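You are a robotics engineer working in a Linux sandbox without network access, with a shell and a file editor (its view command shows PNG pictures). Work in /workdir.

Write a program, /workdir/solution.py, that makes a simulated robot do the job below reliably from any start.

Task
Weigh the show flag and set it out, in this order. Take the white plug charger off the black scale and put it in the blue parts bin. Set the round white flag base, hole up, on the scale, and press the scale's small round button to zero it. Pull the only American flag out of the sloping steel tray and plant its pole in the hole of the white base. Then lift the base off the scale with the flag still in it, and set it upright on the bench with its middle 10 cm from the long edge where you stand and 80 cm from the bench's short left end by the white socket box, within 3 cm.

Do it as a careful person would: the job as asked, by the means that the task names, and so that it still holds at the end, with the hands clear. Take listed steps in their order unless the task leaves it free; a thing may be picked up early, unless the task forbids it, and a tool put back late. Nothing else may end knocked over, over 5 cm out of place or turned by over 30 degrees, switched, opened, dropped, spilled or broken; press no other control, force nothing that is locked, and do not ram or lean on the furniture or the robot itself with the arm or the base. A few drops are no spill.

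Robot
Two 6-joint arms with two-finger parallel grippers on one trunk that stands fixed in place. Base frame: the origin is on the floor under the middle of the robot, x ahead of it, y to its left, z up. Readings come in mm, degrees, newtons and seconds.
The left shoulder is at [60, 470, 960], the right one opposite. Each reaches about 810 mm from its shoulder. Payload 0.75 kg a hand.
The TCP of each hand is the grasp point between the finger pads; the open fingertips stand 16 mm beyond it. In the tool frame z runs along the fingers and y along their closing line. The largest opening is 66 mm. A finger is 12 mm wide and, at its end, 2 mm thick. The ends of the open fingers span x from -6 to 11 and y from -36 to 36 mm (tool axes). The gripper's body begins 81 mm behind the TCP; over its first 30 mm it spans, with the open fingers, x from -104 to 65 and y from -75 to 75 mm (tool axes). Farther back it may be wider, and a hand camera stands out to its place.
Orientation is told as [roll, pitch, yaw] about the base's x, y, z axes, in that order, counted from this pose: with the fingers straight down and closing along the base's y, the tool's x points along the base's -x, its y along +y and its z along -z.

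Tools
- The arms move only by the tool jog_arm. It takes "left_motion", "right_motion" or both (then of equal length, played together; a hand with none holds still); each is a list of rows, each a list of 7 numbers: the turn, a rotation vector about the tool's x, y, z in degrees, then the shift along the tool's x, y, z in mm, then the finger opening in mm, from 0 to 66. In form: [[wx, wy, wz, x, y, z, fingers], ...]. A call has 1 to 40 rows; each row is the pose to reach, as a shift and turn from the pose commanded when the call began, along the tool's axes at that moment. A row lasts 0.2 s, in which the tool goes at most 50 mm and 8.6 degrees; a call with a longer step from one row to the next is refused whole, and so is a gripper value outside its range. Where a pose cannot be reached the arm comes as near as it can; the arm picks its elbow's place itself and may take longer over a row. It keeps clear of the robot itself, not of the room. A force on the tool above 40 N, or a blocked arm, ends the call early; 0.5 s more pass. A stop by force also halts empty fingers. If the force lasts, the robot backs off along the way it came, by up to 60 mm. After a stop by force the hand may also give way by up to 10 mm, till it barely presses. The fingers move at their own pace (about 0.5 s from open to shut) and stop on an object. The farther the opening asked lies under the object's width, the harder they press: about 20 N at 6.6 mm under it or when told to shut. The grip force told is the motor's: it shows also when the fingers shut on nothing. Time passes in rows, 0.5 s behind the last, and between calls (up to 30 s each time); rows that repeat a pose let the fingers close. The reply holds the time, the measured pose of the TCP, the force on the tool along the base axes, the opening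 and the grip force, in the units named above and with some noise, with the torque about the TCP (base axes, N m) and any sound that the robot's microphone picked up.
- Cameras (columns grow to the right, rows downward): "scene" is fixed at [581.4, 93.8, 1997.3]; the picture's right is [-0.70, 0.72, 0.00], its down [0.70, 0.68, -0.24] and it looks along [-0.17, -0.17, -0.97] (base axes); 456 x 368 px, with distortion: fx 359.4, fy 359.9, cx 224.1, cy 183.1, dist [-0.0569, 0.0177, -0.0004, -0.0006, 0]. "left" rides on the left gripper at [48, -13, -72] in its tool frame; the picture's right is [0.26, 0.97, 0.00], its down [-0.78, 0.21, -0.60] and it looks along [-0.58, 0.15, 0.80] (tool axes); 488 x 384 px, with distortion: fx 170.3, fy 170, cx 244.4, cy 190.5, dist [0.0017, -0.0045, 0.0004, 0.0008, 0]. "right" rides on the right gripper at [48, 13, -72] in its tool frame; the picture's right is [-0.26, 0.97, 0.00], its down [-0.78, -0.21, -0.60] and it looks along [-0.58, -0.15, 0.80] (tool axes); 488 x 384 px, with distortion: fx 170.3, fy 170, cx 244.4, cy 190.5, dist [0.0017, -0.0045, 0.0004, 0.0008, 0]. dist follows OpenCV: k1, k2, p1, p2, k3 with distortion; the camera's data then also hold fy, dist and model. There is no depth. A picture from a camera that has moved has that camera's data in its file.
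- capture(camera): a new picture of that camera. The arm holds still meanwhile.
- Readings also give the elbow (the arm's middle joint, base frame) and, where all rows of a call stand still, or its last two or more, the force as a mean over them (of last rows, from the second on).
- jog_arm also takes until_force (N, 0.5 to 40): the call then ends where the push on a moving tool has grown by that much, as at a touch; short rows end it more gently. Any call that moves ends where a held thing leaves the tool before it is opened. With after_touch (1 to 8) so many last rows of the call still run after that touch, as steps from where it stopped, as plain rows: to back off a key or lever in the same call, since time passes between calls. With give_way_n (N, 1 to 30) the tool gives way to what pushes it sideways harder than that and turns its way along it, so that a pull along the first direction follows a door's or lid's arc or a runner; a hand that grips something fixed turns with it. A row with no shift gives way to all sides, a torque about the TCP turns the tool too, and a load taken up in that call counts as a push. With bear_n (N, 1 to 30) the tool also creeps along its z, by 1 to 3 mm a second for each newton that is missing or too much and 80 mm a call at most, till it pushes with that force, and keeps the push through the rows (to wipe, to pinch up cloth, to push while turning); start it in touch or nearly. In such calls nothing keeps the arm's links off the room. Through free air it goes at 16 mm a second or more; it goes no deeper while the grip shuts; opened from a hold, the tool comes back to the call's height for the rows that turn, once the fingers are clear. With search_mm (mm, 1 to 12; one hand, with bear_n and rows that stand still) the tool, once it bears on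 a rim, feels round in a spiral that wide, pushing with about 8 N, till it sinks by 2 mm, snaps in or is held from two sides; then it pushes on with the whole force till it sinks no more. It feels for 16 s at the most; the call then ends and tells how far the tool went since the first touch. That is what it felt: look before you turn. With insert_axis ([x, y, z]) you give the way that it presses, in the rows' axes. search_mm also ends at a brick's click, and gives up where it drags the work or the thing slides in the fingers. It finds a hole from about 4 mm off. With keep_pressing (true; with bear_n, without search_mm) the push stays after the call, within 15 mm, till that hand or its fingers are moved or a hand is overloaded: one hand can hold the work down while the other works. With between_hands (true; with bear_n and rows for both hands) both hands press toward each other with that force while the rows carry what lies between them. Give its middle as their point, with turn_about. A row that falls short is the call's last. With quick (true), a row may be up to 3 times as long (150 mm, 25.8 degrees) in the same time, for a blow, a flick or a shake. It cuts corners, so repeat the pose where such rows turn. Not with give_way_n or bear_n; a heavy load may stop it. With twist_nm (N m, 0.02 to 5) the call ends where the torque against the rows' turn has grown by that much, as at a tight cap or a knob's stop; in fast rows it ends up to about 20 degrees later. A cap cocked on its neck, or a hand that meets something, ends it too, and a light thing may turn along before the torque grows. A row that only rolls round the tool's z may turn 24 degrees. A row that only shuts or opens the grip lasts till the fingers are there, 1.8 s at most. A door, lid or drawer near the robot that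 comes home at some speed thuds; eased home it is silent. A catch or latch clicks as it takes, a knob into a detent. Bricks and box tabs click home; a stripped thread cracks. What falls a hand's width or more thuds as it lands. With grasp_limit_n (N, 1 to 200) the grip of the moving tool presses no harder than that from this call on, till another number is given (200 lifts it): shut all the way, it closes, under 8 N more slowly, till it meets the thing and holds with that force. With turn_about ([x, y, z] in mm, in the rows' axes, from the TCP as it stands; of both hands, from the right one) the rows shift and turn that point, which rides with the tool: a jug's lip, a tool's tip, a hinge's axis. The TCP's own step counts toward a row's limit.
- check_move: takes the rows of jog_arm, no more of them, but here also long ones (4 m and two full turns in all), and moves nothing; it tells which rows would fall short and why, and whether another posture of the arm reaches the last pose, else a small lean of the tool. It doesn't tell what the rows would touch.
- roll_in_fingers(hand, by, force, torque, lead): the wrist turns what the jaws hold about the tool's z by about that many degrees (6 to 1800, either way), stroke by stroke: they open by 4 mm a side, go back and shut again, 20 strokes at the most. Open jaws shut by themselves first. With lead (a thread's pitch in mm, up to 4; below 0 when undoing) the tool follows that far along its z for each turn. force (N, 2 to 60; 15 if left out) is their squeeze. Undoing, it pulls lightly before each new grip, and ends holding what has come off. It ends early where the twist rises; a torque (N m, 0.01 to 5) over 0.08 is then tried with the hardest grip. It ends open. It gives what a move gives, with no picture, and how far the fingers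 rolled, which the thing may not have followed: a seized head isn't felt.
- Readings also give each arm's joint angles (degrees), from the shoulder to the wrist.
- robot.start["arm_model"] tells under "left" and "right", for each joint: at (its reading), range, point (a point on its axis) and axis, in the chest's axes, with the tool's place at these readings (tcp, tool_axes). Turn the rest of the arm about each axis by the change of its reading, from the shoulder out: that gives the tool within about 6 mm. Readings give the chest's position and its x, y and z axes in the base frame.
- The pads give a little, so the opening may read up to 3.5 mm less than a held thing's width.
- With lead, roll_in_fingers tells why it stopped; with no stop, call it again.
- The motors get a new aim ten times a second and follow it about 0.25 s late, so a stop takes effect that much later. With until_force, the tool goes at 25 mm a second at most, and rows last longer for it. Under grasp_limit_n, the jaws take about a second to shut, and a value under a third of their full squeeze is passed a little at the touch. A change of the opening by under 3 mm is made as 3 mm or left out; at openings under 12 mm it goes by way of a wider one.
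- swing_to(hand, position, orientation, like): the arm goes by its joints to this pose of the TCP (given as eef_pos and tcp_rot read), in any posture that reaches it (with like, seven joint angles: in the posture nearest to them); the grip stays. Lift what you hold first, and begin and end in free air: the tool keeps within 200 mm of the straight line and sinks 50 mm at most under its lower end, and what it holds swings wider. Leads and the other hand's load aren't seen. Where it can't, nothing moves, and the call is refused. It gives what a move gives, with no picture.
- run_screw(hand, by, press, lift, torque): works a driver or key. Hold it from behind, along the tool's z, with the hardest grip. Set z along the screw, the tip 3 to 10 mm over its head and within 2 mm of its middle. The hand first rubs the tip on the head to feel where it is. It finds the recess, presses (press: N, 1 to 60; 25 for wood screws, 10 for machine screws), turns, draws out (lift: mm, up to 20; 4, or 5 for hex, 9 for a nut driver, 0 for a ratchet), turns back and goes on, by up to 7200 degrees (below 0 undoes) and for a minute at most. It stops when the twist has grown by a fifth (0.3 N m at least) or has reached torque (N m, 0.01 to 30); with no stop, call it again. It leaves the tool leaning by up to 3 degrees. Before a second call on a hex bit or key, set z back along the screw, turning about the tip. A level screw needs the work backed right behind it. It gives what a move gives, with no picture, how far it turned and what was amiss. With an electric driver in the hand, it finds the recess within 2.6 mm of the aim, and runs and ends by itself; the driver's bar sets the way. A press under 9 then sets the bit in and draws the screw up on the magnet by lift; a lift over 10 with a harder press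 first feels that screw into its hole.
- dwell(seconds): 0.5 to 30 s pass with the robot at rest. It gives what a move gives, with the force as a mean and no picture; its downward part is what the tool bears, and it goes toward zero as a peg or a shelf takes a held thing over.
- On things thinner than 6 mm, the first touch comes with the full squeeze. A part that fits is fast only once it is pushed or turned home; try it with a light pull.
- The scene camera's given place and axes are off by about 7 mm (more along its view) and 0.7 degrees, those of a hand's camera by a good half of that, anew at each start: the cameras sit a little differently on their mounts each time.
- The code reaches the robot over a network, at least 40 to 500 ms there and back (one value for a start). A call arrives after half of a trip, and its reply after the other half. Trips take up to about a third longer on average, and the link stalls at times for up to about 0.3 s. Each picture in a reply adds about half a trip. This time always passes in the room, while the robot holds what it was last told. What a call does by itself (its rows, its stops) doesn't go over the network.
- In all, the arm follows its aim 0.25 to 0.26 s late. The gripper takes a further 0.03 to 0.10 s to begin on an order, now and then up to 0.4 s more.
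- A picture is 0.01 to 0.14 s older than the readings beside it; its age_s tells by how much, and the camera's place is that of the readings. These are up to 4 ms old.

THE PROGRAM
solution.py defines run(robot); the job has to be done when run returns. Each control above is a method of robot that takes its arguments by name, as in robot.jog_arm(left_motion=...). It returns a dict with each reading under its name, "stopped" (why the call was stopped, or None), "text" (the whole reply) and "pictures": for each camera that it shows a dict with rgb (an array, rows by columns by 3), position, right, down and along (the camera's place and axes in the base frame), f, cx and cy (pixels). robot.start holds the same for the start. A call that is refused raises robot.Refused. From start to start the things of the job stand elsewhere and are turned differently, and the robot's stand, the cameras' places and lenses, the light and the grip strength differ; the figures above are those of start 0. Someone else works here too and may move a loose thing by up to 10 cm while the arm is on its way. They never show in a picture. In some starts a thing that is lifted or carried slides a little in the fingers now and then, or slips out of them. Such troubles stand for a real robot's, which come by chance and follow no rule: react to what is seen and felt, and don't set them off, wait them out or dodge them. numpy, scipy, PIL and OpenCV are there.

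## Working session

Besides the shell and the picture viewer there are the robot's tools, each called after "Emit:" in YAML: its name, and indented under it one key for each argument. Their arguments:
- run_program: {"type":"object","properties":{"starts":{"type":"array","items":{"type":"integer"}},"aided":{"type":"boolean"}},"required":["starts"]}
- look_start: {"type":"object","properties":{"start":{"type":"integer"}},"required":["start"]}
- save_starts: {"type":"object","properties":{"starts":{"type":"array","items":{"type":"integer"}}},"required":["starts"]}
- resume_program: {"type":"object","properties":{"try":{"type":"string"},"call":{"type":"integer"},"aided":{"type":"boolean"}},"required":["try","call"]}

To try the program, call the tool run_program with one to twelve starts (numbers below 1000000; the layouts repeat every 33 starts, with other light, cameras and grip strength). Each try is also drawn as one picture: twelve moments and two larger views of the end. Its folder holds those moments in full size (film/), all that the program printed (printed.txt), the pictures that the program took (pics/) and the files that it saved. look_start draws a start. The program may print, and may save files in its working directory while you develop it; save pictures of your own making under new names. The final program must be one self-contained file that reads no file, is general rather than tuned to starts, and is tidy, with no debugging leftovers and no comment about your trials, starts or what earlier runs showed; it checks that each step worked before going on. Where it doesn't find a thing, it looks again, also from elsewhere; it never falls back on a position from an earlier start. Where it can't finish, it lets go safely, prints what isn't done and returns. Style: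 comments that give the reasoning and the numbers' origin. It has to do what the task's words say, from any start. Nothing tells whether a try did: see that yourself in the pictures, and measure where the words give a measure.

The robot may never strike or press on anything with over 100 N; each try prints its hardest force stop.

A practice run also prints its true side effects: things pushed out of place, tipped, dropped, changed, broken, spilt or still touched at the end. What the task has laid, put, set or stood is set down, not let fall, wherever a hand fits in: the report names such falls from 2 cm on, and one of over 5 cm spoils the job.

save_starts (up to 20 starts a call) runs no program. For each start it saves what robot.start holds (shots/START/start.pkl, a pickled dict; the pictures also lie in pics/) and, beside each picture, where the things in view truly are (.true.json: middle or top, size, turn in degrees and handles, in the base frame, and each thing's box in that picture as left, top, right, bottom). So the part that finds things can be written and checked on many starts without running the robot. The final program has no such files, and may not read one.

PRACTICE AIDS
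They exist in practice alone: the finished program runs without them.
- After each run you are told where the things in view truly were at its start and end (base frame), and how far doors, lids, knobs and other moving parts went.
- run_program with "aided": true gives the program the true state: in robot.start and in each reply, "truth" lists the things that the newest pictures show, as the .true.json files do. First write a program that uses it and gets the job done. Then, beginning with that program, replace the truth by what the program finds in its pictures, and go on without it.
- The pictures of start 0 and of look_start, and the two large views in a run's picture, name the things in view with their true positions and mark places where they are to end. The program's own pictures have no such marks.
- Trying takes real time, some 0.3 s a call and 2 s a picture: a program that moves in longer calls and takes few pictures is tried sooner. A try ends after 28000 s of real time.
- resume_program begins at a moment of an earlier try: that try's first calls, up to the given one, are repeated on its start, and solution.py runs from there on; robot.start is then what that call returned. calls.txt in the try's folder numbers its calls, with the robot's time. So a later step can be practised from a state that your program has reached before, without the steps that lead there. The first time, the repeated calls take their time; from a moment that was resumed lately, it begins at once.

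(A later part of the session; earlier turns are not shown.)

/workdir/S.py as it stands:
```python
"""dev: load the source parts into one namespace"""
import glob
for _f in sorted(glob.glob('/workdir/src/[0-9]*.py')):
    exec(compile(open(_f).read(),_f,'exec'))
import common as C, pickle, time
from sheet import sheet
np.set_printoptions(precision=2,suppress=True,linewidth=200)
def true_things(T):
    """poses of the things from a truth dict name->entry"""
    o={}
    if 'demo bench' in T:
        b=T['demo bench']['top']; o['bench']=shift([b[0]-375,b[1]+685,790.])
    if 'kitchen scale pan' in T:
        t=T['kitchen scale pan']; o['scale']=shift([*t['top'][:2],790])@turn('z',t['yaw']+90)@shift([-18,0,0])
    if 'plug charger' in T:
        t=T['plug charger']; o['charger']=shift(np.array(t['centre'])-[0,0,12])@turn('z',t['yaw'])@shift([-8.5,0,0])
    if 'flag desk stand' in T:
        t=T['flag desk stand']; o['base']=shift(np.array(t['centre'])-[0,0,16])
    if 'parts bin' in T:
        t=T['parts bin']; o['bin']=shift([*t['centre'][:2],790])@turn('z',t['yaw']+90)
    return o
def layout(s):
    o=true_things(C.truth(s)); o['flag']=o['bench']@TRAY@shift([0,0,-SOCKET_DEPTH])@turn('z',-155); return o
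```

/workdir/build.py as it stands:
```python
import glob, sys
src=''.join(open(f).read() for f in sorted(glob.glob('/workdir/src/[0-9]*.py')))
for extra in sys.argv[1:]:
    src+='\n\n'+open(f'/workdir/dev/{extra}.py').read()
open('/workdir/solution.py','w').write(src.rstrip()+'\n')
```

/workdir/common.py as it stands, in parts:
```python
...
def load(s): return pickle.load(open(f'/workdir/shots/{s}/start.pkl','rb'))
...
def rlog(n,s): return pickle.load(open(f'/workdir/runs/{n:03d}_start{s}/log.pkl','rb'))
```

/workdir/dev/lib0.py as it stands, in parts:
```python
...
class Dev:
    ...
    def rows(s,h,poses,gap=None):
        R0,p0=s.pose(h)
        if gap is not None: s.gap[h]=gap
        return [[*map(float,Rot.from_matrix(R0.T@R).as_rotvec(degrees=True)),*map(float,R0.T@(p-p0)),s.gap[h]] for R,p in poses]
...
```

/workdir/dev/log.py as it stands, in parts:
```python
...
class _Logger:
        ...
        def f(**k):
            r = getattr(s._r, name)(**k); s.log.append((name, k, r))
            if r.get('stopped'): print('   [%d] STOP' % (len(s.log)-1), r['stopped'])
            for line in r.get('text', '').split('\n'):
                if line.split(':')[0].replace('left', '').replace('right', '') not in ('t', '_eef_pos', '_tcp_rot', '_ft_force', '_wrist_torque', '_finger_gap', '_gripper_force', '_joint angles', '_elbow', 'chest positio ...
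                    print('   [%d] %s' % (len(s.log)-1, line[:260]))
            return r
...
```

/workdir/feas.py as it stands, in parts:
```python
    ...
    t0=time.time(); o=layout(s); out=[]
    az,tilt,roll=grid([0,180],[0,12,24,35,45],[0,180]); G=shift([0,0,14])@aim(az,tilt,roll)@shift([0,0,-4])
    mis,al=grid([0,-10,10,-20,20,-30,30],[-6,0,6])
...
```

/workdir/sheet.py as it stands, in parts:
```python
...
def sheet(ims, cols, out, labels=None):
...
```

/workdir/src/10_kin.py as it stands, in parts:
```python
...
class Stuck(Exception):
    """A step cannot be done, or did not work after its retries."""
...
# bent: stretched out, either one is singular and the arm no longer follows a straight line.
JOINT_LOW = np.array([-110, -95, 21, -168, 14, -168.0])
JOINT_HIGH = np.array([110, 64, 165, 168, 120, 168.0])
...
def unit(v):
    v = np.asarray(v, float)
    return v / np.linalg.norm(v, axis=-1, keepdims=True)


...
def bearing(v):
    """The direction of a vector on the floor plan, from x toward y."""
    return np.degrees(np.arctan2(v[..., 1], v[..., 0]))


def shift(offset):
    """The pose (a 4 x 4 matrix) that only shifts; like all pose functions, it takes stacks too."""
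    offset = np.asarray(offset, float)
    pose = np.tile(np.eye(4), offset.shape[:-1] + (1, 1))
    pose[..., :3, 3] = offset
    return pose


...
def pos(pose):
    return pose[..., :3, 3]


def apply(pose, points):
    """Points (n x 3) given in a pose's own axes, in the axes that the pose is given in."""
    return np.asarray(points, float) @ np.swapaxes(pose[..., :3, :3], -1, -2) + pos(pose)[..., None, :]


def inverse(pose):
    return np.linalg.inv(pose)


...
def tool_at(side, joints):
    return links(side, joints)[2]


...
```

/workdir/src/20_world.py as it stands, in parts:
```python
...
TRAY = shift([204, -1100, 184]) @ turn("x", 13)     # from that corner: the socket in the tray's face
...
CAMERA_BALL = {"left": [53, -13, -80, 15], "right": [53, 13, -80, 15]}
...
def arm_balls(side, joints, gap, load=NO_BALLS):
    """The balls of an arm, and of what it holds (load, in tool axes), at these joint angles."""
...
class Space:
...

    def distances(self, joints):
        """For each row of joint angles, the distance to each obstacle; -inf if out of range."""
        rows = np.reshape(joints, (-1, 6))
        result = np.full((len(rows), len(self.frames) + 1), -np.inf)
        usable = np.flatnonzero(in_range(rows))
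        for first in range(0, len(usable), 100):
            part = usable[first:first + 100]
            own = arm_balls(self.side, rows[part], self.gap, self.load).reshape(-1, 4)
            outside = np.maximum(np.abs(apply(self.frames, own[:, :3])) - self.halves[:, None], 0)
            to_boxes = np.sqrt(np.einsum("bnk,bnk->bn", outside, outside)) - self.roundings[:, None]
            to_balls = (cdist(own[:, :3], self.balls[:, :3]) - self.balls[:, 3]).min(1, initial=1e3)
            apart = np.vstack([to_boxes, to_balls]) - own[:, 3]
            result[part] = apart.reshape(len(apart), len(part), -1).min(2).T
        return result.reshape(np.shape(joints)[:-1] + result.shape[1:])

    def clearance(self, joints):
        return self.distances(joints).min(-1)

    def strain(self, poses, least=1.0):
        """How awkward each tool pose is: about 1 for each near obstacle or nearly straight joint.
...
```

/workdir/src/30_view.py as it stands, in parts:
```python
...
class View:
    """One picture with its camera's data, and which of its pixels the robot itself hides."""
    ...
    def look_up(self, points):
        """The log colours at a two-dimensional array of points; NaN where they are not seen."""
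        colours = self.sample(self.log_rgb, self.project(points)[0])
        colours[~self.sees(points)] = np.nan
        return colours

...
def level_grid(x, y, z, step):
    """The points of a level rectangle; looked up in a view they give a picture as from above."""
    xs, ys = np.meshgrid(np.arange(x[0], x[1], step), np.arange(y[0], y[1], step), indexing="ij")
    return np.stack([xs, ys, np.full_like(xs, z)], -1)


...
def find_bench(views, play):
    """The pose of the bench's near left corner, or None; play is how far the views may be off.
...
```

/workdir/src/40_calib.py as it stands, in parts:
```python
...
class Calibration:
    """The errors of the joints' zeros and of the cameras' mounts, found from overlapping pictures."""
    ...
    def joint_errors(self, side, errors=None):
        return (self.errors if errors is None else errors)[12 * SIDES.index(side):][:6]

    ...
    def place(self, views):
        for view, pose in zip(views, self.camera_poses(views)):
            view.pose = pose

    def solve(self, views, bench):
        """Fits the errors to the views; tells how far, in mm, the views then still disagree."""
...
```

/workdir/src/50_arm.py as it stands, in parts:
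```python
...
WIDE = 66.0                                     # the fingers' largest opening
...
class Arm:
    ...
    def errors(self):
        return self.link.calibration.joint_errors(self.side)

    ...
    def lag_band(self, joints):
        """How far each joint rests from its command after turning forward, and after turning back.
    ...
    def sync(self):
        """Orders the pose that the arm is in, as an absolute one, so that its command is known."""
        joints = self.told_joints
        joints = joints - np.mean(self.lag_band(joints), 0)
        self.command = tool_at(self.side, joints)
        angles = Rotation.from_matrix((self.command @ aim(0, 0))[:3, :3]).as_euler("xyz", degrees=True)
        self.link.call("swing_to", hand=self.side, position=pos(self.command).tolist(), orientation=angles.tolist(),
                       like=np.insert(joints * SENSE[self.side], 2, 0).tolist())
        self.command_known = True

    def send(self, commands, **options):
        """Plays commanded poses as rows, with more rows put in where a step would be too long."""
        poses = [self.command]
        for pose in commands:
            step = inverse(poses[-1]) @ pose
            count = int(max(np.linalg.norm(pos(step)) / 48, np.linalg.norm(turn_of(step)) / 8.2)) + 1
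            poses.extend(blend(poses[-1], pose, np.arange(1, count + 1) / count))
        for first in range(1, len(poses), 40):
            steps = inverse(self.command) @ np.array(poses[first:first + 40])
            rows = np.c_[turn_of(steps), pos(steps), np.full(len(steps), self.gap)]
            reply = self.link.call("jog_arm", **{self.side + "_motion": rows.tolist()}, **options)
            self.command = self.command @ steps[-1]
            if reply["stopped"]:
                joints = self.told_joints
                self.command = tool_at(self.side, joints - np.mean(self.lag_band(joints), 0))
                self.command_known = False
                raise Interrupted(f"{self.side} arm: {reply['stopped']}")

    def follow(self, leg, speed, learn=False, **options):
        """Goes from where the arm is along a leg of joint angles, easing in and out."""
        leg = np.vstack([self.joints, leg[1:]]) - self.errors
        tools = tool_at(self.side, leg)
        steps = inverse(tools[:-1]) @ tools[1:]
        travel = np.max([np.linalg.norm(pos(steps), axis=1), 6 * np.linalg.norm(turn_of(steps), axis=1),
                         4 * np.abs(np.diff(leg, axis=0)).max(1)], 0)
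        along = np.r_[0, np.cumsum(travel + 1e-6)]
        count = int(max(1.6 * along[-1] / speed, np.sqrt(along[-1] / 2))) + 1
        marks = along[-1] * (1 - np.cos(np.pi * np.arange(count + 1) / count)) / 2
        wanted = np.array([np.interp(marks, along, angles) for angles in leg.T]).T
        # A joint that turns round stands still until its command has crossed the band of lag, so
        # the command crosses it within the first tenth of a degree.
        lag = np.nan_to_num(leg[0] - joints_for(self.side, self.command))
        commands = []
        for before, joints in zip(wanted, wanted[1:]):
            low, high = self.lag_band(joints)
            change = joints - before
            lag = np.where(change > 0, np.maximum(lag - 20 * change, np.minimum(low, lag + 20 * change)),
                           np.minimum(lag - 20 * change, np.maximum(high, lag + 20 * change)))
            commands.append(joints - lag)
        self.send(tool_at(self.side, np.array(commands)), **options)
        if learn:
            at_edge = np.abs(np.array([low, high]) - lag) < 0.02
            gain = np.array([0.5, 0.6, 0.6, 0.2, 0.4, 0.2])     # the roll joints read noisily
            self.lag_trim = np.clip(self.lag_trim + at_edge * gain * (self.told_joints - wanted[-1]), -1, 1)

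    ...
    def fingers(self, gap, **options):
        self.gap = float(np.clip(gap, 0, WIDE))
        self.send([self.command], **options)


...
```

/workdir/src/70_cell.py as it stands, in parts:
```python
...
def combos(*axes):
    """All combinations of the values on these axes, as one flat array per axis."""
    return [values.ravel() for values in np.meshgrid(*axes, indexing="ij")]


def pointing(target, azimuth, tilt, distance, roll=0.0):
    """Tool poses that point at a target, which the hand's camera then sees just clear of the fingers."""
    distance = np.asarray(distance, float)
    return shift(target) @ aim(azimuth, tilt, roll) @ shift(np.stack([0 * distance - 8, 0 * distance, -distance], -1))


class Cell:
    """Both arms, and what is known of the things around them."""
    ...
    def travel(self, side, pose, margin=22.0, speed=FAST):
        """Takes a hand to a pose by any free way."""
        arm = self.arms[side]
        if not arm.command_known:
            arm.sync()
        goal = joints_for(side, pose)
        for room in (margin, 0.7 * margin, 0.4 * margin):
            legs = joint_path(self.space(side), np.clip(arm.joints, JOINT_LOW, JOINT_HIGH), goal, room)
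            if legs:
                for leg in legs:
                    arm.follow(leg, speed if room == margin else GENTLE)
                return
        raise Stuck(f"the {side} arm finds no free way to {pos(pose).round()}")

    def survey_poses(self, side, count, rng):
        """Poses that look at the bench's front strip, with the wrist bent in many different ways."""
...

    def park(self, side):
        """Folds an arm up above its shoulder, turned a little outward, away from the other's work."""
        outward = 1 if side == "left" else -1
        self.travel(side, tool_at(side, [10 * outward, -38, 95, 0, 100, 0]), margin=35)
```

```bash
cd /workdir && cat cal1.py && ls runs runs/008_start0 runs/008_start0/pics | head -80 && python -c "
import json
d=json.load(open('shots/0/pics/000_scene.true.json'))
for t in d['things']: print(t)
"
```

```text
from ba1 import *
x,*_=pickle.load(open('p5b.pkl','rb'))
def calviews(n):
    L=runlog(n); V={}; last=L[0][2]
    for i,(nm,k,r) in enumerate(L):
        if 'left_eef_pos' in r: last=r
        if nm=='capture' and k['camera']!='scene':
            h=k['camera']; p=dict(r['pictures'][h]); p['h']=h; q=np.delete(last[h+'_joint angles'],2)*SG[h]; p['rd']=last
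            y=x[:12] if h=='left' else x[12:24]
            R0,p0=fk(h,q); R1,p1=fk(h,q+y[:6]); D=R1@R0.T
            setpose(p,Rc(p)@(R1@Rot.from_rotvec(y[6:9],degrees=True).as_matrix()@R0.T).T,p1+D@(p['position']-p0)+R1@y[9:12])
            p['tool']=(R1,p1); p['qt']={a:np.delete(last[a+'_joint angles'],2)*SG[a]+(x[:6] if a=='left' else x[12:18]) for a in SG}
            V[i]=p
    return V
def mark(im,c,r,k,uv,col=(255,0,0),line=False):
    P=((np.asarray(uv)-[int(c[0])-r,int(c[1])-r])*k+(k-1)/2)
    if line: cv2.polylines(im,[np.round(P*16).astype(np.int32)],False,col,1,cv2.LINE_AA,4)
    else:
        for a in P: cv2.circle(im,(int(a[0]*16),int(a[1]*16)),32,col,-1,cv2.LINE_AA,4)
gam=lambda im,g=.6:(255*(im/255.)**g).astype(np.uint8)
def tri(obs):
    A=np.zeros((3,3));b=np.zeros(3)
    for p,uv in obs:
        r=ray(p,uv)[0]; M=np.eye(3)-np.outer(r,r); A+=M;b+=M@p['position']
    return np.linalg.solve(A,b)
runs:
002_start1
004_start0
005_start1
006_start1
007_start1
008_start0
008_start2
009_start2

runs/008_start0:
calls.txt
film
film.png
log.pkl
pics
printed.txt
solution.py

runs/008_start0/pics:
000_left.json
000_left.png
000_right.json
000_right.png
000_scene.json
000_scene.png
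009_right.json
009_right.png
013_right.json
013_right.png
017_right.json
017_right.png
020_right.json
020_right.png
023_right.json
023_right.png
026_right.json
026_right.png
030_right.json
030_right.png
033_right.json
033_right.png
036_right.json
036_right.png
041_right.json
041_right.png
044_right.json
044_right.png
047_right.json
047_right.png
050_right.json
050_right.png
052_right.json
052_right.png
055_right.json
055_right.png
059_right.json
059_right.png
062_right.json
062_right.png
064_right.json
064_right.png
068_right.json
068_right.png
072_right.json
072_right.png
078_left.json
078_left.png
083_left.json
083_left.png
087_left.json
087_left.png
091_left.json
091_left.png
093_left.json
093_left.png
095_left.json
095_left.png
098_left.json
098_left.png
{'name': 'plug charger', 'centre': [569.0, 220.0, 820.0], 'size': [62.0, 36.0, 24.0], 'yaw': 90.0, 'tilt': 0, 'foot_top_z': [808.0, 832.0], 'box': [240, 289, 260, 309]}
{'name': 'parts bin', 'centre': [487.0, 383.0, 822.0], 'size': [100.0, 150.0, 65.0], 'yaw': -86.0, 'tilt': 0, 'foot_top_z': [790.0, 855.0], 'handles': [[415.0, 378.0, 822.0]], 'box': [280, 289, 336, 350]}
{'name': 'flag desk stand', 'centre': [533.0, 37.0, 806.0], 'size': [72.0, 72.0, 32.0], 'yaw': 59.0, 'tilt': 0, 'foot_top_z': [790.0, 822.0], 'box': [206, 239, 228, 261]}
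{'name': 'kitchen scale pan', 'top': [597.0, 200.0, 808.0], 'size': [146.0, 140.0], 'yaw': -90.0}
{'name': 'kitchen scale tare button', 'centre': [493.0, 145.0, 809.0], 'handles': [[493.0, 145.0, 811.0]], 'moves': 'slides', 'axis': [0.0, 0.0, -1.0], 'now': -0.0, 'shut_open': [0.0, 2.0], 'box': [247, 262, 252, 268]}
{'name': 'small american flag', 'centre': [539.0, -280.0, 1082.0], 'size': [8.0, 8.0, 278.0], 'yaw': -57.0, 'tilt': 13, 'foot_top_z': [945.0, 1218.0], 'box': [107, 132, 146, 179]}
{'name': "white stand's hole", 'top': [533.0, 37.0, 797.0], 'size': [6.0, 6.0], 'yaw': 59.0}
{'name': 'demo bench', 'top': [710.0, 160.0, 790.0], 'size': [1360.0, 740.0], 'yaw': 90.0}
{'name': 'flag cloth', 'centre': [500.0, -328.0, 1110.0], 'corners': [[428.0, -297.0, 1094.0], [450.0, -353.0, 1056.0], [542.0, -338.0, 1079.0], [541.0, -286.0, 1093.0]], 'top_z': 1191.0, 'own_corners': [[541.0, -286.0, 1093.0], [463.0, -361.0, 1035.0], [428.0, -297.0, 1094.0], [540.0, -310.0, 1191.0]], 'lies_open': 0.41, 'box': [112, 121, 155, 158]}
{'name': 'locating pin', 'centre': [524.0, -418.0, 951.0], 'size': [5.0, 5.0, 97.0], 'yaw': 90.0, 'tilt': 13, 'foot_top_z': [903.0, 999.0]}
{'name': 'locating pin', 'centre': [524.0, -434.0, 947.0], 'size': [5.0, 5.0, 97.0], 'yaw': 90.0, 'tilt': 13, 'foot_top_z': [899.0, 995.0]}
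{'name': 'locating pin', 'centre': [524.0, -450.0, 943.0], 'size': [5.0, 5.0, 97.0], 'yaw': 90.0, 'tilt': 13, 'foot_top_z': [895.0, 991.0]}
{'name': 'locating pin', 'centre': [524.0, -466.0, 939.0], 'size': [5.0, 5.0, 97.0], 'yaw': 90.0, 'tilt': 13, 'foot_top_z': [891.0, 986.0]}
{'name': 'locating pin', 'centre': [524.0, -482.0, 934.0], 'size': [5.0, 5.0, 97.0], 'yaw': 90.0, 'tilt': 13, 'foot_top_z': [886.0, 982.0]}
{'name': 'locating pin', 'centre': [557.0, -354.0, 968.0], 'size': [5.0, 5.0, 97.0], 'yaw': 90.0, 'tilt': 13, 'foot_top_z': [920.0, 1016.0]}
```

View /workdir/start0/pics/000_scene.png

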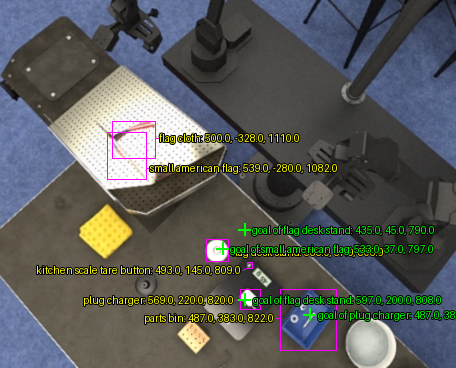

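```bash
cd /workdir && export OMP_NUM_THREADS=1 && cat >> S.py <<'EOF'
def log_views(L):
    """(index, View) of all pictures in a log"""
    last=L[0][2]; V=[(0,View(c,p,last)) for c,p in last['pictures'].items()]
    for i,(nm,k,r) in enumerate(L[1:],1):
        if nm=='capture': V.append((i,View(k['camera'],r['pictures'][k['camera']],last)))
        elif 'left_eef_pos' in r: last=r
    return V
def tdict(r):
    T={}
    for t in r.get('truth',[]):
        if t['name']=='flag cloth' and t['centre'][2]<1000: continue
        T.setdefault(t['name'],t)
    return T
def show(views,grid,out,cols=4,k=1):
    ims=[]
    for v in views:
        c=v.look_up(grid); im=np.nan_to_num(np.exp(c)-8).clip(0,255); im=(255*(im/255)**.7).astype(np.uint8)[::-1,::-1]
        ims.append(np.ascontiguousarray(cv2.resize(im,None,fx=k,fy=k,interpolation=cv2.INTER_CUBIC)))
    sheet(ims,cols,out)
EOF
cat sheet.py; cat > tc.py <<'EOF'
from S import *
L=C.rlog(8,0); V=[v for i,v in log_views(L)]
print([v.camera[0] for v in V])
scene=[v for v in V if v.camera=='scene']; R=[v for v in V[3:] if v.camera=='right']; Lf=[v for v in V[3:] if v.camera=='left']
bench=find_bench(scene[:1],25); print(pos(bench))
res=[]
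for name,vs in (('A',R[:10]+Lf[:10]+scene[:1]),('B',R[10:20]+Lf[10:20]+scene[:1]),('all',R+Lf+scene[:1])):
    c=Calibration(); c.place(vs); t=time.time(); m=c.solve(vs,bench); print(name,m,time.time()-t); print(c.errors[:12]); print(c.errors[12:24]); print(c.errors[24:]); res.append(c)
pickle.dump([c.errors for c in res],open('cal8.pkl','wb'))
for side,vs in (('right',R),('left',Lf)):
    q=np.array([v.joints for v in vs])
    P=[pos(tool_at(side,q+c.joint_errors(side))) for c in res]
    print(side,'A-all',(P[0]-P[2]).mean(0),(P[0]-P[2]).std(0),'B-all',(P[1]-P[2]).mean(0),(P[1]-P[2]).std(0),'raw',(pos(tool_at(side,q))-P[2]).std(0))
EOF
python tc.py
```

```text
import pickle, sys, cv2, numpy as np
def sheet(ims, cols, out, labels=None):
    h=max(i.shape[0] for i in ims); w=max(i.shape[1] for i in ims)
    rows=(len(ims)+cols-1)//cols
    S=np.zeros((rows*h,cols*w,3),np.uint8)
    for k,im in enumerate(ims):
        im=im.copy()
        if im.ndim==2: im=np.dstack([im]*3)
        if labels: cv2.putText(im,str(labels[k]),(4,16),0,0.55,(255,255,0),2)
        S[k//cols*h:k//cols*h+im.shape[0],k%cols*w:k%cols*w+im.shape[1]]=im
    cv2.imwrite(out,S[...,::-1])
if __name__=='__main__':
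    cam=sys.argv[1]; ss=[int(a) for a in sys.argv[3:]]
    sheet([pickle.load(open(f'shots/{s}/start.pkl','rb'))['pictures'][cam]['rgb'] for s in ss],4,sys.argv[2],ss)
['s', 'r', 'l', 'r', 'r', 'r', 'r', 'r', 'r', 'r', 'r', 'r', 'r', 'r', 'r', 'r', 'r', 'r', 'r', 'r', 'r', 'r', 'r', 'l', 'l', 'l', 'l', 'l', 'l', 'l', 'l', 'l', 'l', 'l', 'l', 'l', 'l', 'l', 'l', 'l', 'l', 'l', 'l', 'l']
[342.5 815.  790. ]
A 0.6342087295429615 6.344157695770264
[-1.19  0.25  0.06  3.67  0.68  0.61 -0.14  0.2   0.12  2.94 -2.23  8.01]
[ 0.12 -0.31 -0.08  0.16  1.47 -2.7   0.08 -0.05 -0.09  1.68  0.96 -6.17]
[ 0.26  0.8  -0.51  3.89 -1.56 -2.27]
B 0.4912753643483251 6.510413646697998
[-1.19  0.07  0.25  3.53  0.52  0.84 -0.04  0.15  0.08  3.11 -2.14  8.68]
[ 0.12 -0.28 -0.15  0.08  1.57 -2.69  0.13 -0.07 -0.13  1.85  1.1  -5.88]
[ 0.24  0.85 -0.26  5.25 -0.09 10.66]
all 0.5111110499215105 12.070638656616211
[-1.12  0.01  0.37  3.57  0.51  0.7  -0.06  0.23  0.14  2.74 -2.09  8.78]
[ 0.14 -0.27 -0.15  0.13  1.5  -2.68  0.11 -0.06 -0.1   1.73  0.96 -5.79]
[ 0.22  0.84 -0.39  5.09 -0.21  8.04]
right A-all [-0.01 -0.23 -0.1 ] [0.05 0.06 0.1 ] B-all [ 0.2  -0.35 -0.  ] [0.07 0.05 0.09] raw [1.91 0.83 1.11]
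left A-all [ 0.51 -0.57 -0.12] [0.35 0.44 0.45] B-all [ 0.11 -0.7   0.13] [0.34 0.26 0.15] raw [3.43 2.72 4.48]
```

```bash
cd /workdir && export OMP_NUM_THREADS=1 && cat > tc2.py <<'EOF'
from S import *
L=C.rlog(8,0); V=[v for i,v in log_views(L)]
scene=[v for v in V if v.camera=='scene']; R=[v for v in V[3:] if v.camera=='right']; Lf=[v for v in V[3:] if v.camera=='left']
c=Calibration(); c.errors=pickle.load(open('cal8.pkl','rb'))[0]; c.place(V)
vs=R[:10]+Lf[:10]+scene[:1]
show(vs,level_grid((300,750),(-100,520),808,1.5),'v/a.png',cols=5)
print(open('runs/008_start0/printed.txt').read()[-1500:])
EOF
python tc2.py
```

```text
.]
left [-0.   0.2  0.2  0.1 -0.4 -0.4] [-58.   5. 113.  19.  29. -59.]
left [ 0.   0.  -0.4 -0.4 -0.1  0.1] [-79.  31.  75.  42.  90. -16.]
left [-0.1 -0.1  0.1  0.1 -0.4  0. ] [ -41.   41.   52.   -3.   86. -149.]
left [-0.   0.2 -0.2 -0.  -0.2  0.1] [-6. 48. 38. -3. 97. 23.]
left [-0.1  0.4 -0.3 -0.  -0.1 -0.1] [-39.  42.  49.  -6.  84. 128.]
left [-0.   0.1  0.2  0.  -0.4  0. ] [-32.  27.  76.  -0.  76. 144.]
left [ 0.   0.2 -0.5 -0.   0.5  0.1] [-11.  43.  48.  -3.  83.  -2.]
left [-0.   0.1 -0.4  0.1 -0.3 -0.1] [ -42.   42.   46.   -1.  104. -146.]
left [ 0.1  0.3 -0.4 -0.1  0.1  0.2] [-41.  15.  96.  15.  60. -61.]
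left [-0.1  0.2 -0.2  0.1 -0.1 -0.4] [-21.  -8. 123.   2.  44.  69.]
left [ 0.  -0.2 -0.4  0.1  0.3 -0. ] [ -2.  -1. 115. -20.  54. -37.]
left [ 0.1  0.1 -0.2  0.2 -0.3  0.1] [  7. -11. 133. -49.  48. 140.]
left [-0.3 -0.6 -0.3  0.3 -0.3 -0.3] [ 61. -27. 126. -40.  93.  33.]
left [ 0.1 -0.3 -0.4 -0.2 -0.4  0.1] [-70. -10. 131.  48.  71. 128.]
left [ 0.4 -0.1 -0.1 -0.1 -0.3  0.4] [-70. -14. 144.  61.  48. -72.]
Traceback (most recent call last):
  File "solution.py", line 962, in run
    try: _run(p)
         ~~~~^^^
  File "solution.py", line 940, in run
    c.travel(side, P[s.argmin()], 50); c.link.view(side)
    ~~~~~~~~^^^^^^^^^^^^^^^^^^^^^^^^^
  File "solution.py", line 887, in travel
    raise Stuck(f"the {side} arm finds no free way to {pos(pose).round()}")
<run_path>.Stuck: the left arm finds no free way to [ 892.  807. 1040.]
calls 108 pics 41 cpu 2
```

View /workdir/v/a.png

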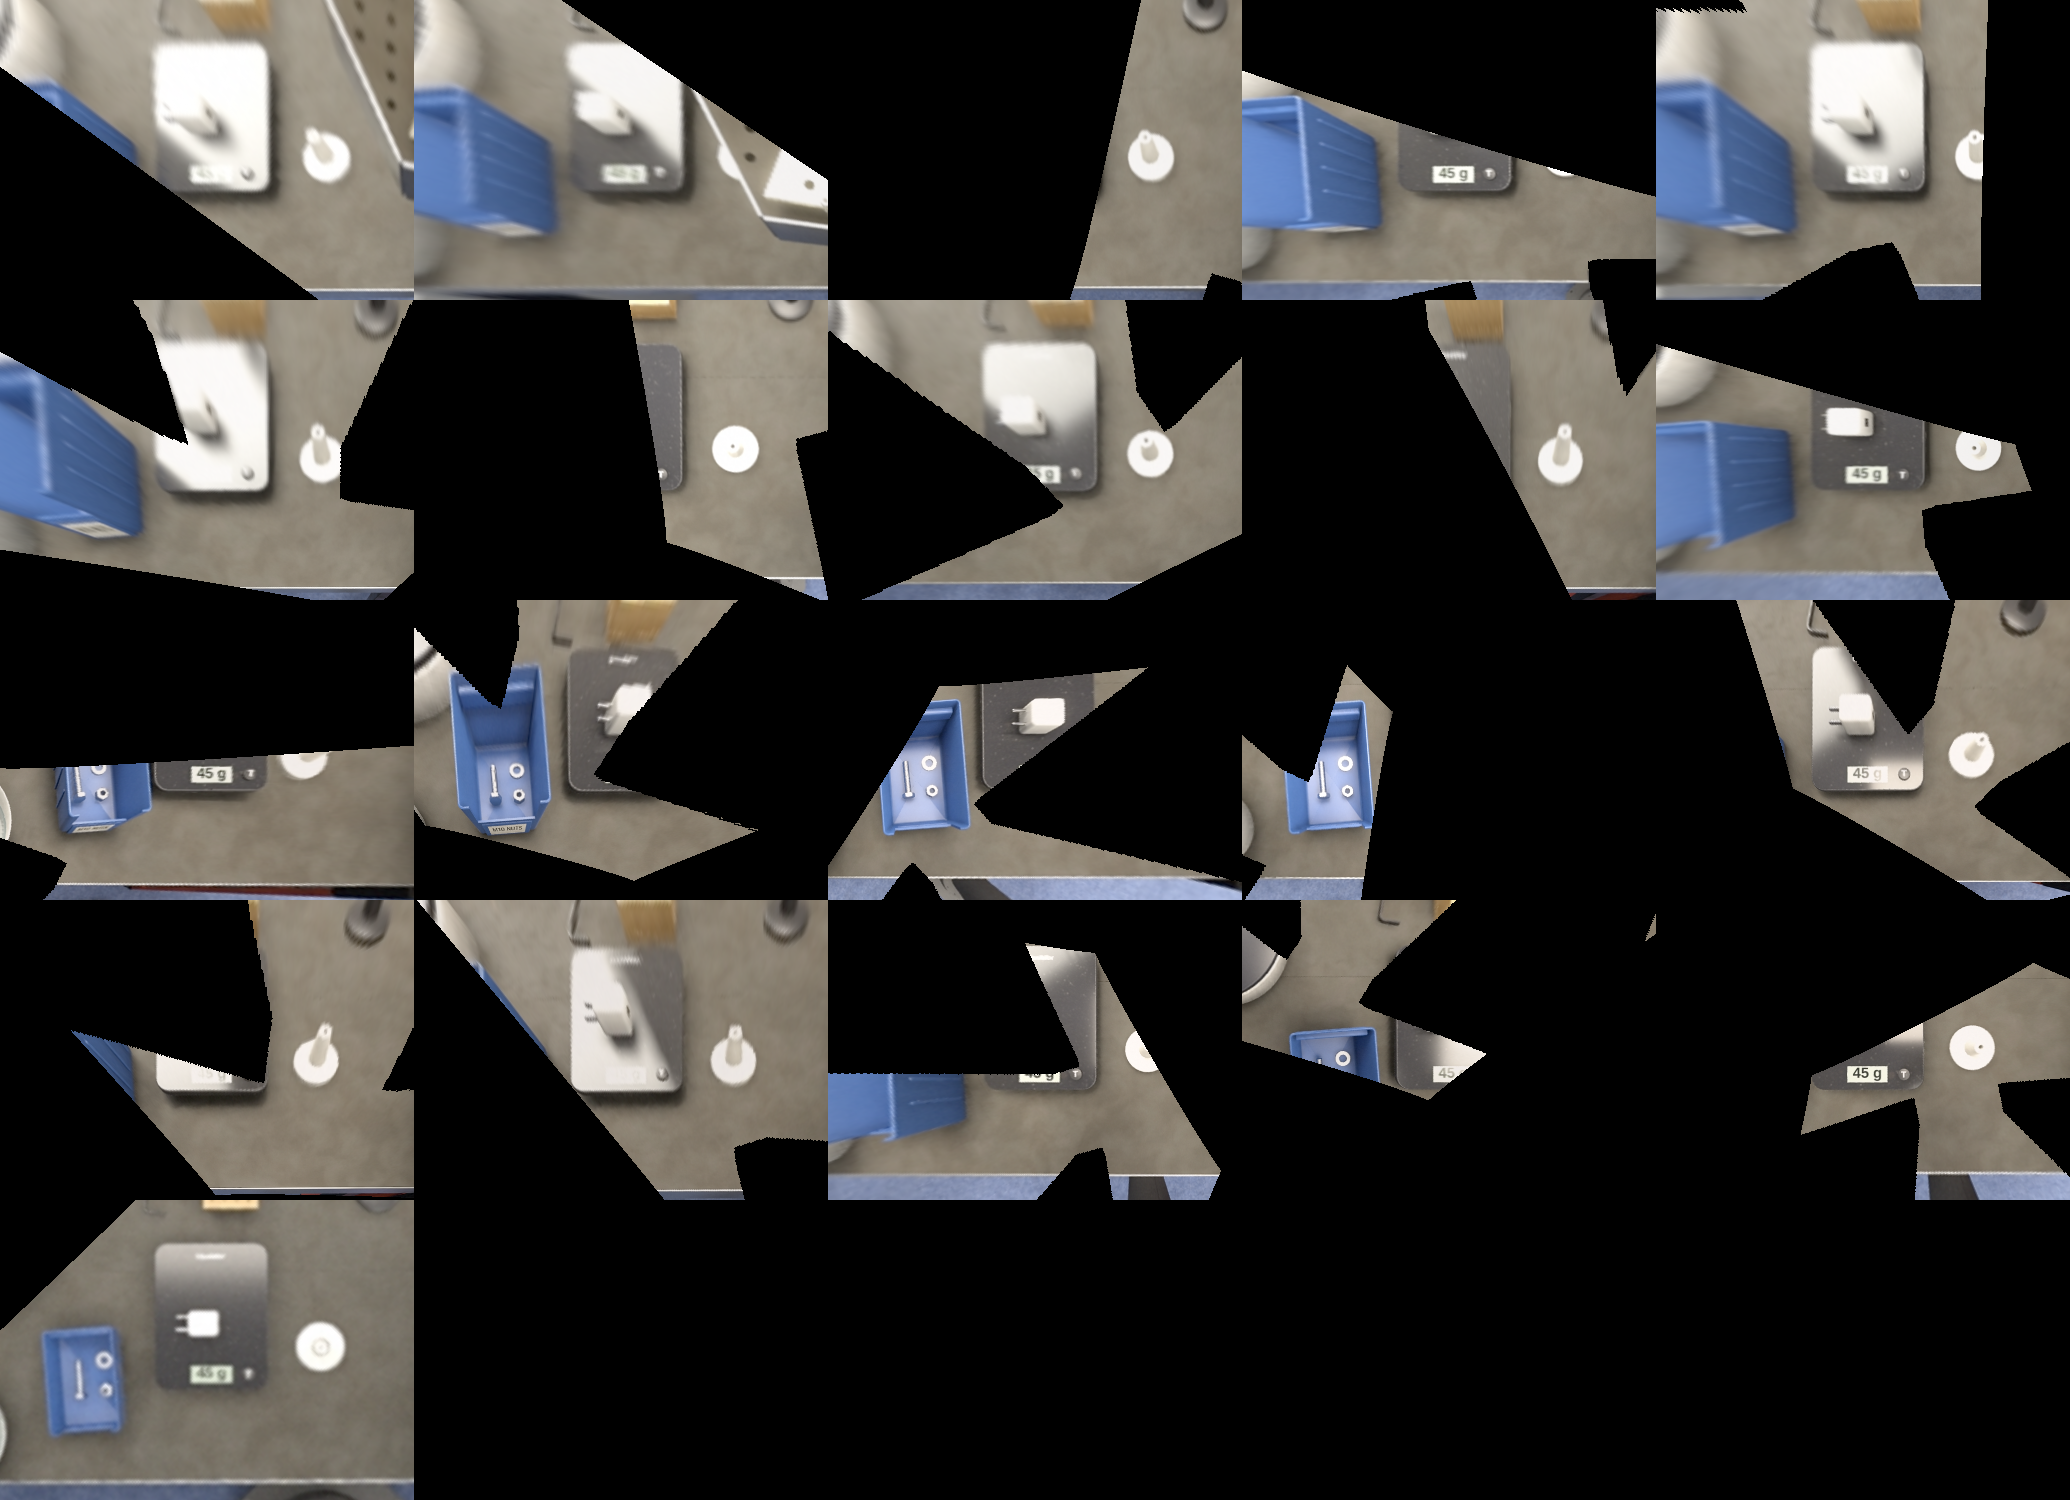

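```bash
cd /workdir && export OMP_NUM_THREADS=1 && sed -i 's/JOINT_LOW = np.array(\[-110, -95, 21,/JOINT_LOW = np.array([-110, -95, 36,/' src/10_kin.py && sed -i 's/az,tilt,roll=grid(\[0,180\],\[0,12,24,35,45\],\[0,180\])/az,tilt,roll=grid([0,180],[0,12,24,35,45,55],[0,180])/' feas.py && time python feas.py
```

```text
 0 l chg  1.2+ 1.9 t12 m  0|r chg (inf|inf)         |l base  0.4+ 0.4 t30|r base (2.0|inf)    |l end  0.7  0.7|r end  inf  0.6|l plant  0.2  0.3|r plant  inf  inf 2s
 1 l chg  1.3+ 1.8 t12 m  0|r chg (1.5|inf)         |l base (inf|0.4)    |r base  0.4+ 0.7 t42|l end  0.7  1.0|r end  0.7  0.7|l plant  0.2  0.3|r plant  0.4  0.3 2s
 2 l chg  1.1+ 1.8 t12 m  0|r chg (2.1|inf)         |l base (inf|0.3)    |r base  2.3+ 0.7 t52|l end  0.6  0.7|r end  0.8  0.7|l plant  0.3  0.3|r plant  0.4  0.3 2s
 3 l chg  1.0+ 2.0 t 0 m  0|r chg (inf|inf)         |l base (inf|0.3)    |r base (0.7|inf)    |l end  0.7  0.6|r end  inf  0.7|l plant  0.3  0.3|r plant  inf  1.2 2s
 4 l chg  1.4+ 1.9 t12 m  0|r chg (1.4|inf)         |l base (inf|0.4)    |r base  0.5+ 0.6 t42|l end  0.7  1.1|r end  0.7  0.8|l plant  0.2  0.2|r plant  0.3  0.3 2s
 5 l chg  1.8+ 1.9 t24 m  0|r chg (inf|inf)         |l base  0.7+ 0.5 t42|r base (0.4|inf)    |l end  0.7  0.6|r end  inf  0.7|l plant  0.2  0.2|r plant  inf  0.9 2s
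 6 l chg  2.0+ 1.9 t35 m  0|r chg (1.4|inf)         |l base (inf|0.6)    |r base  0.4+ 0.6 t42|l end  0.6  1.2|r end  0.7  0.8|l plant  0.3  0.2|r plant  0.3  0.2 1s
 7 l chg  1.3+ 1.8 t12 m  0|r chg (1.4|inf)         |l base  0.6+ 0.5 t42|r base  0.5+ 0.7 t42|l end  0.7  1.0|r end  0.7  0.7|l plant  0.2  0.3|r plant  0.4  0.3 2s
 8 l chg  1.2+ 1.8 t35 m  0|r chg (inf|inf)         |l base  0.8+ 0.5 t42|r base (0.4|inf)    |l end  0.6  0.7|r end  inf  0.7|l plant  0.2  0.2|r plant  1.5  0.6 2s
 9 l chg (inf|3.1)         |r chg  0.9+ 2.7 t45 m  0|l base (inf|inf)    |r base  0.3+ 0.4 t15|l end  inf  inf|r end  0.6  0.9|l plant  inf  inf|r plant  0.2  0.2 1s
10 l chg  2.6+ 1.9 t24 m 10|r chg (inf|inf)         |l base (inf|0.5)    |r base (1.4|inf)    |l end  0.7  0.6|r end  inf  0.7|l plant  0.3  0.2|r plant  inf  2.1 1s
11 l chg (inf|2.9)         |r chg  1.1+ 1.9 t24 m  0|l base (inf|inf)    |r base  0.3+ 0.3 t 0|l end  inf  inf|r end  0.7  1.1|l plant  inf  inf|r plant  0.3  0.4 2s
12 l chg  1.3+ 1.9 t45 m  0|r chg (1.7|inf)         |l base (inf|0.6)    |r base  0.5+ 0.6 t42|l end  0.6  1.1|r end  0.7  0.8|l plant  0.3  0.3|r plant  0.3  0.3 1s
13 l chg (inf|2.6)         |r chg  1.1+ 2.0 t24 m  0|l base (inf|inf)    |r base  0.3+ 0.3 t 0|l end  inf  inf|r end  0.7  1.1|l plant  inf  0.8|r plant  0.3  0.3 2s
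14 l chg  2.1+ 1.9 t24 m  0|r chg (1.0|inf)         |l base (inf|0.5)    |r base  0.4+ 0.4 t30|l end  0.7  inf|r end  0.6  0.8|l plant  0.3  0.2|r plant  0.2  0.2 2s
15 l chg  2.3+ 1.9 t24 m  0|r chg (1.7|inf)         |l base (inf|0.6)    |r base  0.5+ 0.7 t42|l end  0.7  inf|r end  0.7  0.7|l plant  0.3  0.2|r plant  0.4  0.3 1s
16 l chg  2.3+ 1.9 t24 m  0|r chg (inf|inf)         |l base (inf|0.5)    |r base (0.6|inf)    |l end  0.7  0.6|r end  inf  0.7|l plant  0.3  0.2|r plant  inf  1.4 1s
17 l chg  3.5+ 2.0 t45 m 10|r chg (inf|inf)         |l base (inf|0.7)    |r base (0.5|inf)    |l end  0.8  0.9|r end  inf  0.7|l plant  0.4  0.3|r plant  inf  0.7 1s
18 l chg (inf|1.9)         |r chg (2.6|inf)         |l base (inf|0.7)    |r base  0.6+ 0.7 t52|l end  0.8  1.0|r end  0.8  0.7|l plant  0.4  0.3|r plant  0.4  0.3 2s
19 l chg  1.1+ 1.9 t12 m  0|r chg (4.3|inf)         |l base  0.8+ 0.5 t42|r base  0.6+ 1.5 t52|l end  0.7  0.6|r end  1.4  0.7|l plant  0.3  0.3|r plant  0.9  0.5 2s
20 l chg  4.1+ 4.1 t24 m 20|r chg (inf|inf)         |l base  0.9+ 0.6 t52|r base (0.5|inf)    |l end  0.7  0.6|r end  inf  0.6|l plant  0.3  0.2|r plant  inf  inf 0s
21 l chg  2.5+ 1.9 t35 m  0|r chg (1.7|inf)         |l base (inf|0.6)    |r base  0.5+ 0.6 t42|l end  0.7  1.1|r end  0.7  0.8|l plant  0.3  0.3|r plant  0.3  0.3 2s
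22 l chg  1.0+ 2.0 t 0 m  0|r chg (inf|inf)         |l base  0.8+ 0.6 t52|r base (0.5|inf)    |l end  0.7  0.7|r end  inf  0.7|l plant  0.3  0.3|r plant  inf  0.7 2s
23 l chg (inf|2.1)         |r chg (1.0|inf)         |l base (inf|inf)    |r base  0.4+ 0.4 t30|l end  inf  inf|r end  0.6  1.0|l plant  1.0  0.6|r plant  0.2  0.2 1s
24 l chg  4.5+ 1.9 t24 m 20|r chg (1.8|inf)         |l base (inf|0.6)    |r base  0.5+ 0.6 t42|l end  0.8  1.0|r end  0.7  0.8|l plant  0.3  0.3|r plant  0.3  0.3 1s
25 l chg  4.6+ 1.9 t24 m 20|r chg (1.8|inf)         |l base (inf|0.6)    |r base  0.4+ 0.6 t42|l end  0.8  1.1|r end  0.7  0.8|l plant  0.3  0.3|r plant  0.3  0.3 1s
26 l chg  1.1+ 2.0 t 0 m  0|r chg (inf|inf)         |l base  0.4+ 0.4 t30|r base (0.4|inf)    |l end  0.7  0.6|r end  inf  0.6|l plant  0.3  0.3|r plant  inf  inf 2s
27 l chg  1.4+ 1.9 t12 m  0|r chg (inf|inf)         |l base (inf|0.4)    |r base (0.4|inf)    |l end  0.7  0.8|r end  inf  0.7|l plant  0.2  0.3|r plant  1.2  0.6 1s
28 l chg (inf|4.0)         |r chg  1.2+ 2.7 t35 m  0|l base (inf|inf)    |r base  0.4+ 0.4 t30|l end  inf  inf|r end  0.6  0.9|l plant  inf  inf|r plant  0.2  0.2 1s
29 l chg  2.6+ 2.0 t35 m 10|r chg (1.4|inf)         |l base (inf|0.7)    |r base  0.5+ 0.6 t42|l end  0.8  inf|r end  0.6  0.8|l plant  0.3  0.3|r plant  0.3  0.2 1s
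30 l chg  6.7+ 1.9 t35 m 30|r chg (1.0|inf)         |l base (inf|0.7)    |r base  0.5+ 0.4 t30|l end  0.8  inf|r end  0.6  1.0|l plant  0.4  0.3|r plant  0.2  0.2 1s
31 l chg  1.2+ 1.8 t12 m  0|r chg (1.4|inf)         |l base (inf|0.4)    |r base  0.5+ 0.7 t42|l end  0.7  1.0|r end  0.7  0.7|l plant  0.2  0.3|r plant  0.4  0.3 2s
32 l chg  1.1+ 1.9 t12 m  0|r chg (inf|inf)         |l base  0.8+ 0.5 t52|r base  0.8+ 2.6 t60|l end  0.7  0.6|r end  inf  0.7|l plant  0.3  0.3|r plant  1.0  0.5 2s
real	0m49.657s
user	0m39.151s
sys	0m7.765s
```

```bash
cd /workdir && export OMP_NUM_THREADS=1 && python -c "
from S import *
for s in range(33):
    o=layout(s); b=pos(o['bench'])
    y=lambda n: bearing(o[n][:3,0])
    print('%2d'%s,b[:2],'scale',pos(o['scale'])[:2].round(),'%4.0f'%y('scale'),'chg',pos(inverse(o['scale'])@o['charger'])[:2].round(),'%4.0f'%y('charger'),'base',pos(o['base'])[:2].round(),'bin',pos(o['bin'])[:2].round(),'%4.0f'%y('bin'))
"
```

```text
 0 [335. 845.] scale [579. 200.]    0 chg [-10.  12.]   90 base [533.  37.] bin [487. 383.]    4
 1 [335. 645.] scale [490.  66.]    0 chg [-10.  12.]   90 base [ 555. -126.] bin [430. 216.]    0
 2 [335. 745.] scale [456. 100.]    0 chg [-10.  12.]   90 base [622. -69.] bin [390. 308.] -168
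 3 [335. 745.] scale [490. 178.]    0 chg [-10.  12.]   90 base [586. -91.] bin [419. 328.]   -2
 4 [385. 695.] scale [495.  50.]    0 chg [-10.  12.]   90 base [ 512. -181.] bin [476. 236.]   44
 5 [335. 745.] scale [569. 100.]    0 chg [-10.  12.]   90 base [493. -82.] bin [465. 300.]  -13
 6 [335. 645.] scale [530.   0.]    0 chg [-10.  12.]   90 base [ 572. -218.] bin [469. 232.]  179
 7 [335. 645.] scale [490.  63.]    0 chg [-10.  12.]   90 base [ 415. -110.] bin [430. 213.]    0
 8 [335. 745.] scale [547. 100.]    0 chg [-10.  12.]   90 base [502. -87.] bin [441. 298.] -140
 9 [335. 445.] scale [ 582. -200.]    0 chg [-10.  12.]   90 base [ 606. -423.] bin [494. -21.]   31
10 [335. 745.] scale [591. 100.]    0 chg [-10.  12.]   90 base [ 605. -131.] bin [493. 292.]    5
11 [285. 395.] scale [ 474. -250.]    0 chg [-10.  12.]   90 base [ 454. -398.] bin [388. -75.]   -8
12 [335. 645.] scale [538.   0.]    0 chg [-10.  12.]   90 base [ 624. -183.] bin [393. 200.]  178
13 [285. 395.] scale [ 440. -181.]    0 chg [-10.  12.]   90 base [ 570. -356.] bin [380. -31.]    0
14 [335. 545.] scale [490. -19.]    0 chg [-10.  12.]   90 base [ 579. -160.] bin [430. 131.]    0
15 [385. 595.] scale [540.  25.]    0 chg [-10.  12.]   90 base [ 525. -262.] bin [480. 175.]    0
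16 [335. 745.] scale [586. 100.]    0 chg [-10.  12.]   90 base [ 556. -134.] bin [535. 266.]  180
17 [385. 695.] scale [608.  50.]    0 chg [-10.  12.]   90 base [ 617. -126.] bin [455. 221.] -167
18 [335. 645.] scale [568.   0.]    0 chg [-10.  12.]   90 base [ 647. -202.] bin [458. 176.]  174
19 [335. 745.] scale [490. 130.]    0 chg [-10.  12.]   90 base [553. -33.] bin [436. 314.]   -3
20 [385. 795.] scale [629. 150.]    0 chg [-10.  12.]   90 base [549. -69.] bin [662. 305.]   -6
21 [335. 645.] scale [537.   0.]    0 chg [-10.  12.]   90 base [ 448. -218.] bin [460. 199.] -154
22 [385. 795.] scale [496. 150.]    0 chg [-10.  12.]   90 base [548. -63.] bin [454. 336.] -102
23 [335. 545.] scale [ 535. -100.]    0 chg [-10.  12.]   90 base [ 633. -308.] bin [499.  96.]  101
24 [335. 645.] scale [547.   0.]    0 chg [-10.  12.]   90 base [ 637. -223.] bin [508. 184.] -177
25 [335. 645.] scale [543.   0.]    0 chg [-10.  12.]   90 base [ 602. -235.] bin [463. 193.]  -25
26 [385. 795.] scale [540. 210.]    0 chg [-10.  12.]   90 base [480.  20.] bin [480. 360.]    0
27 [385. 695.] scale [540. 100.]    0 chg [-10.  12.]   90 base [ 564. -164.] bin [476. 249.]  178
28 [335. 445.] scale [ 604. -200.]    0 chg [-10.  12.]   90 base [ 581. -366.] bin [505. -38.] -174
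29 [385. 595.] scale [540. -13.]    0 chg [-10.  12.]   90 base [ 507. -175.] bin [480. 137.]    0
30 [385. 595.] scale [509. -50.]    0 chg [-10.  12.]   90 base [ 649. -199.] bin [473. 151.]  -14
31 [335. 645.] scale [490.  65.]    0 chg [-10.  12.]   90 base [ 440. -210.] bin [420. 223.] -176
32 [335. 745.] scale [490. 135.]    0 chg [-10.  12.]   90 base [ 478. -119.] bin [432. 307.]  177
```

```bash
cd /workdir && export OMP_NUM_THREADS=1 && python - <<'EOF'
import re
p='src/50_arm.py'; s=open(p).read()
s=s.replace('''            if reply["stopped"]:
                joints = self.told_joints
                self.command = tool_at(self.side, joints - np.mean(self.lag_band(joints), 0))
                self.command_known = False
''','''            if reply["stopped"]:
                self.command_known = False
''')
s=s.replace('''        poses = [self.command]
        for pose in commands:''','''        poses = [self.command]
        for pose in commands:''')
s=s.replace('''        leg = np.vstack([self.joints, leg[1:]]) - self.errors
''','''        self.sync()
        leg = np.vstack([self.joints, leg[1:]]) - self.errors
''')
s=s.replace('''        along = np.r_[0, np.cumsum(travel + 1e-6)]
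''','''        travel *= np.interp(leg[1:, 2], [36, 55], [2.2, 1])     # stretched, friction reads as a large force
        along = np.r_[0, np.cumsum(travel + 1e-6)]
''')
s=s.replace('''        """Orders the pose that the arm is in, as an absolute one, so that its command is known."""
''','''        """At the start and after a stop the command is unknown: orders the present pose outright."""
        if self.command_known:
            return
''')
s=s.replace('''        self.gap = float(np.clip(gap, 0, WIDE))
''','''        self.sync()
        self.gap = float(np.clip(gap, 0, WIDE))
''')
open(p,'w').write(s)
p='src/70_cell.py'; s=open(p).read()
s=s.replace('''        if not arm.command_known:
            arm.sync()
''','')
s=s.replace('''    def park(self, side):''','''    def look_at(self, side, target, distance, tilts=(0, 15, 30, 45), unlike=()):
        """A view of a place from about that distance, from another direction than the views given."""
        azimuth, tilt, far, roll = combos(np.arange(-180, 180, 15), tilts, distance * np.array([1, 1.3, 1.7, 2.2, 3]),
                                          [0, -60, 60, 180])
        poses = pointing(target, azimuth, tilt, far, roll)
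        eyes = apply(poses, [CAMERA_BALL[side][:3]])[:, 0]
        space = self.space(side)
        cost = space.strain(poses, 30) + 2 * np.log(far / distance) + np.abs(roll) / 300
        for view in unlike:
            cost += 4 * np.maximum(unit(eyes - target) @ unit(pos(view.pose) - target), 0) ** 4
        for k in np.argsort(cost)[:min(np.isfinite(cost).sum(), 60)]:
            if space.in_sight(eyes[k], target):
                self.travel(side, poses[k], 30)
                return self.link.view(side)
        raise Stuck(f"the {side} hand cannot get a look at {np.round(target)}")

    def park(self, side):''')
open(p,'w').write(s)
p='src/20_world.py'; s=open(p).read()
s=s.replace('''    def clearance(self, joints):
''','''    def in_sight(self, eye, target):
        """Whether no obstacle hides a place; the last 60 mm may belong to the thing itself."""
        points = target + np.arange(60, np.linalg.norm(eye - target), 8)[:, None] * unit(eye - target)
        return bool(self.gaps(np.c_[points, np.full(len(points), 3)]).min(initial=1) > 0)

    def clearance(self, joints):
''')
s=s.replace('''            own = arm_balls(self.side, rows[part], self.gap, self.load).reshape(-1, 4)
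            outside = np.maximum(np.abs(apply(self.frames, own[:, :3])) - self.halves[:, None], 0)
            to_boxes = np.sqrt(np.einsum("bnk,bnk->bn", outside, outside)) - self.roundings[:, None]
            to_balls = (cdist(own[:, :3], self.balls[:, :3]) - self.balls[:, 3]).min(1, initial=1e3)
            apart = np.vstack([to_boxes, to_balls]) - own[:, 3]
''','''            apart = self.gaps(arm_balls(self.side, rows[part], self.gap, self.load).reshape(-1, 4))
''')
s=s.replace('''    def distances(self, joints):
''','''    def gaps(self, balls):
        """The distances from each box, and from the other arm as a whole, to some balls."""
        outside = np.maximum(np.abs(apply(self.frames, balls[:, :3])) - self.halves[:, None], 0)
        to_boxes = np.sqrt(np.einsum("bnk,bnk->bn", outside, outside)) - self.roundings[:, None]
        to_arm = (cdist(balls[:, :3], self.balls[:, :3]) - self.balls[:, 3]).min(1, initial=1e3)
        return np.vstack([to_boxes, to_arm]) - balls[:, 3]

    def distances(self, joints):
''')
open(p,'w').write(s)
EOF
cat > dev/t3.py <<'EOF'
def run(robot):
    c = Cell(robot)
    scene = View('scene', robot.start['pictures']['scene'], robot.start)
    c.bench = find_bench([scene], 25)
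    print(pos(c.bench))
    rng = np.random.default_rng(0)
    c.park('left')
    def tr(f):
        for k in range(3):
            try: return f()
            except Interrupted as e: print('INT', [a.joints.round() for a in c.arms.values()])
            except Stuck as e: print(e); return
    for side in ('right', 'left'):
        for pose in c.survey_poses(side, 10, rng):
            tr(lambda: c.travel(side, pose, 50)); c.link.view(side)
        if side == 'left':
            for x in (250, 550):
                tr(lambda: c.look_at('left', apply(c.bench, [[x, 0, 300]])[0], 100, tilts=(0, 15)))
        tr(lambda: c.park(side))
    c.link.view('scene')
    seen = []
    for k in range(3):
        v = tr(lambda: c.look_at('right', pos(c.bench @ TRAY @ shift([0, 0, 60])), 150, tilts=(45, 60, 75), unlike=seen))
        if v: seen.append(v)
EOF
python build.py t3 log
```

```text
(no output)
```

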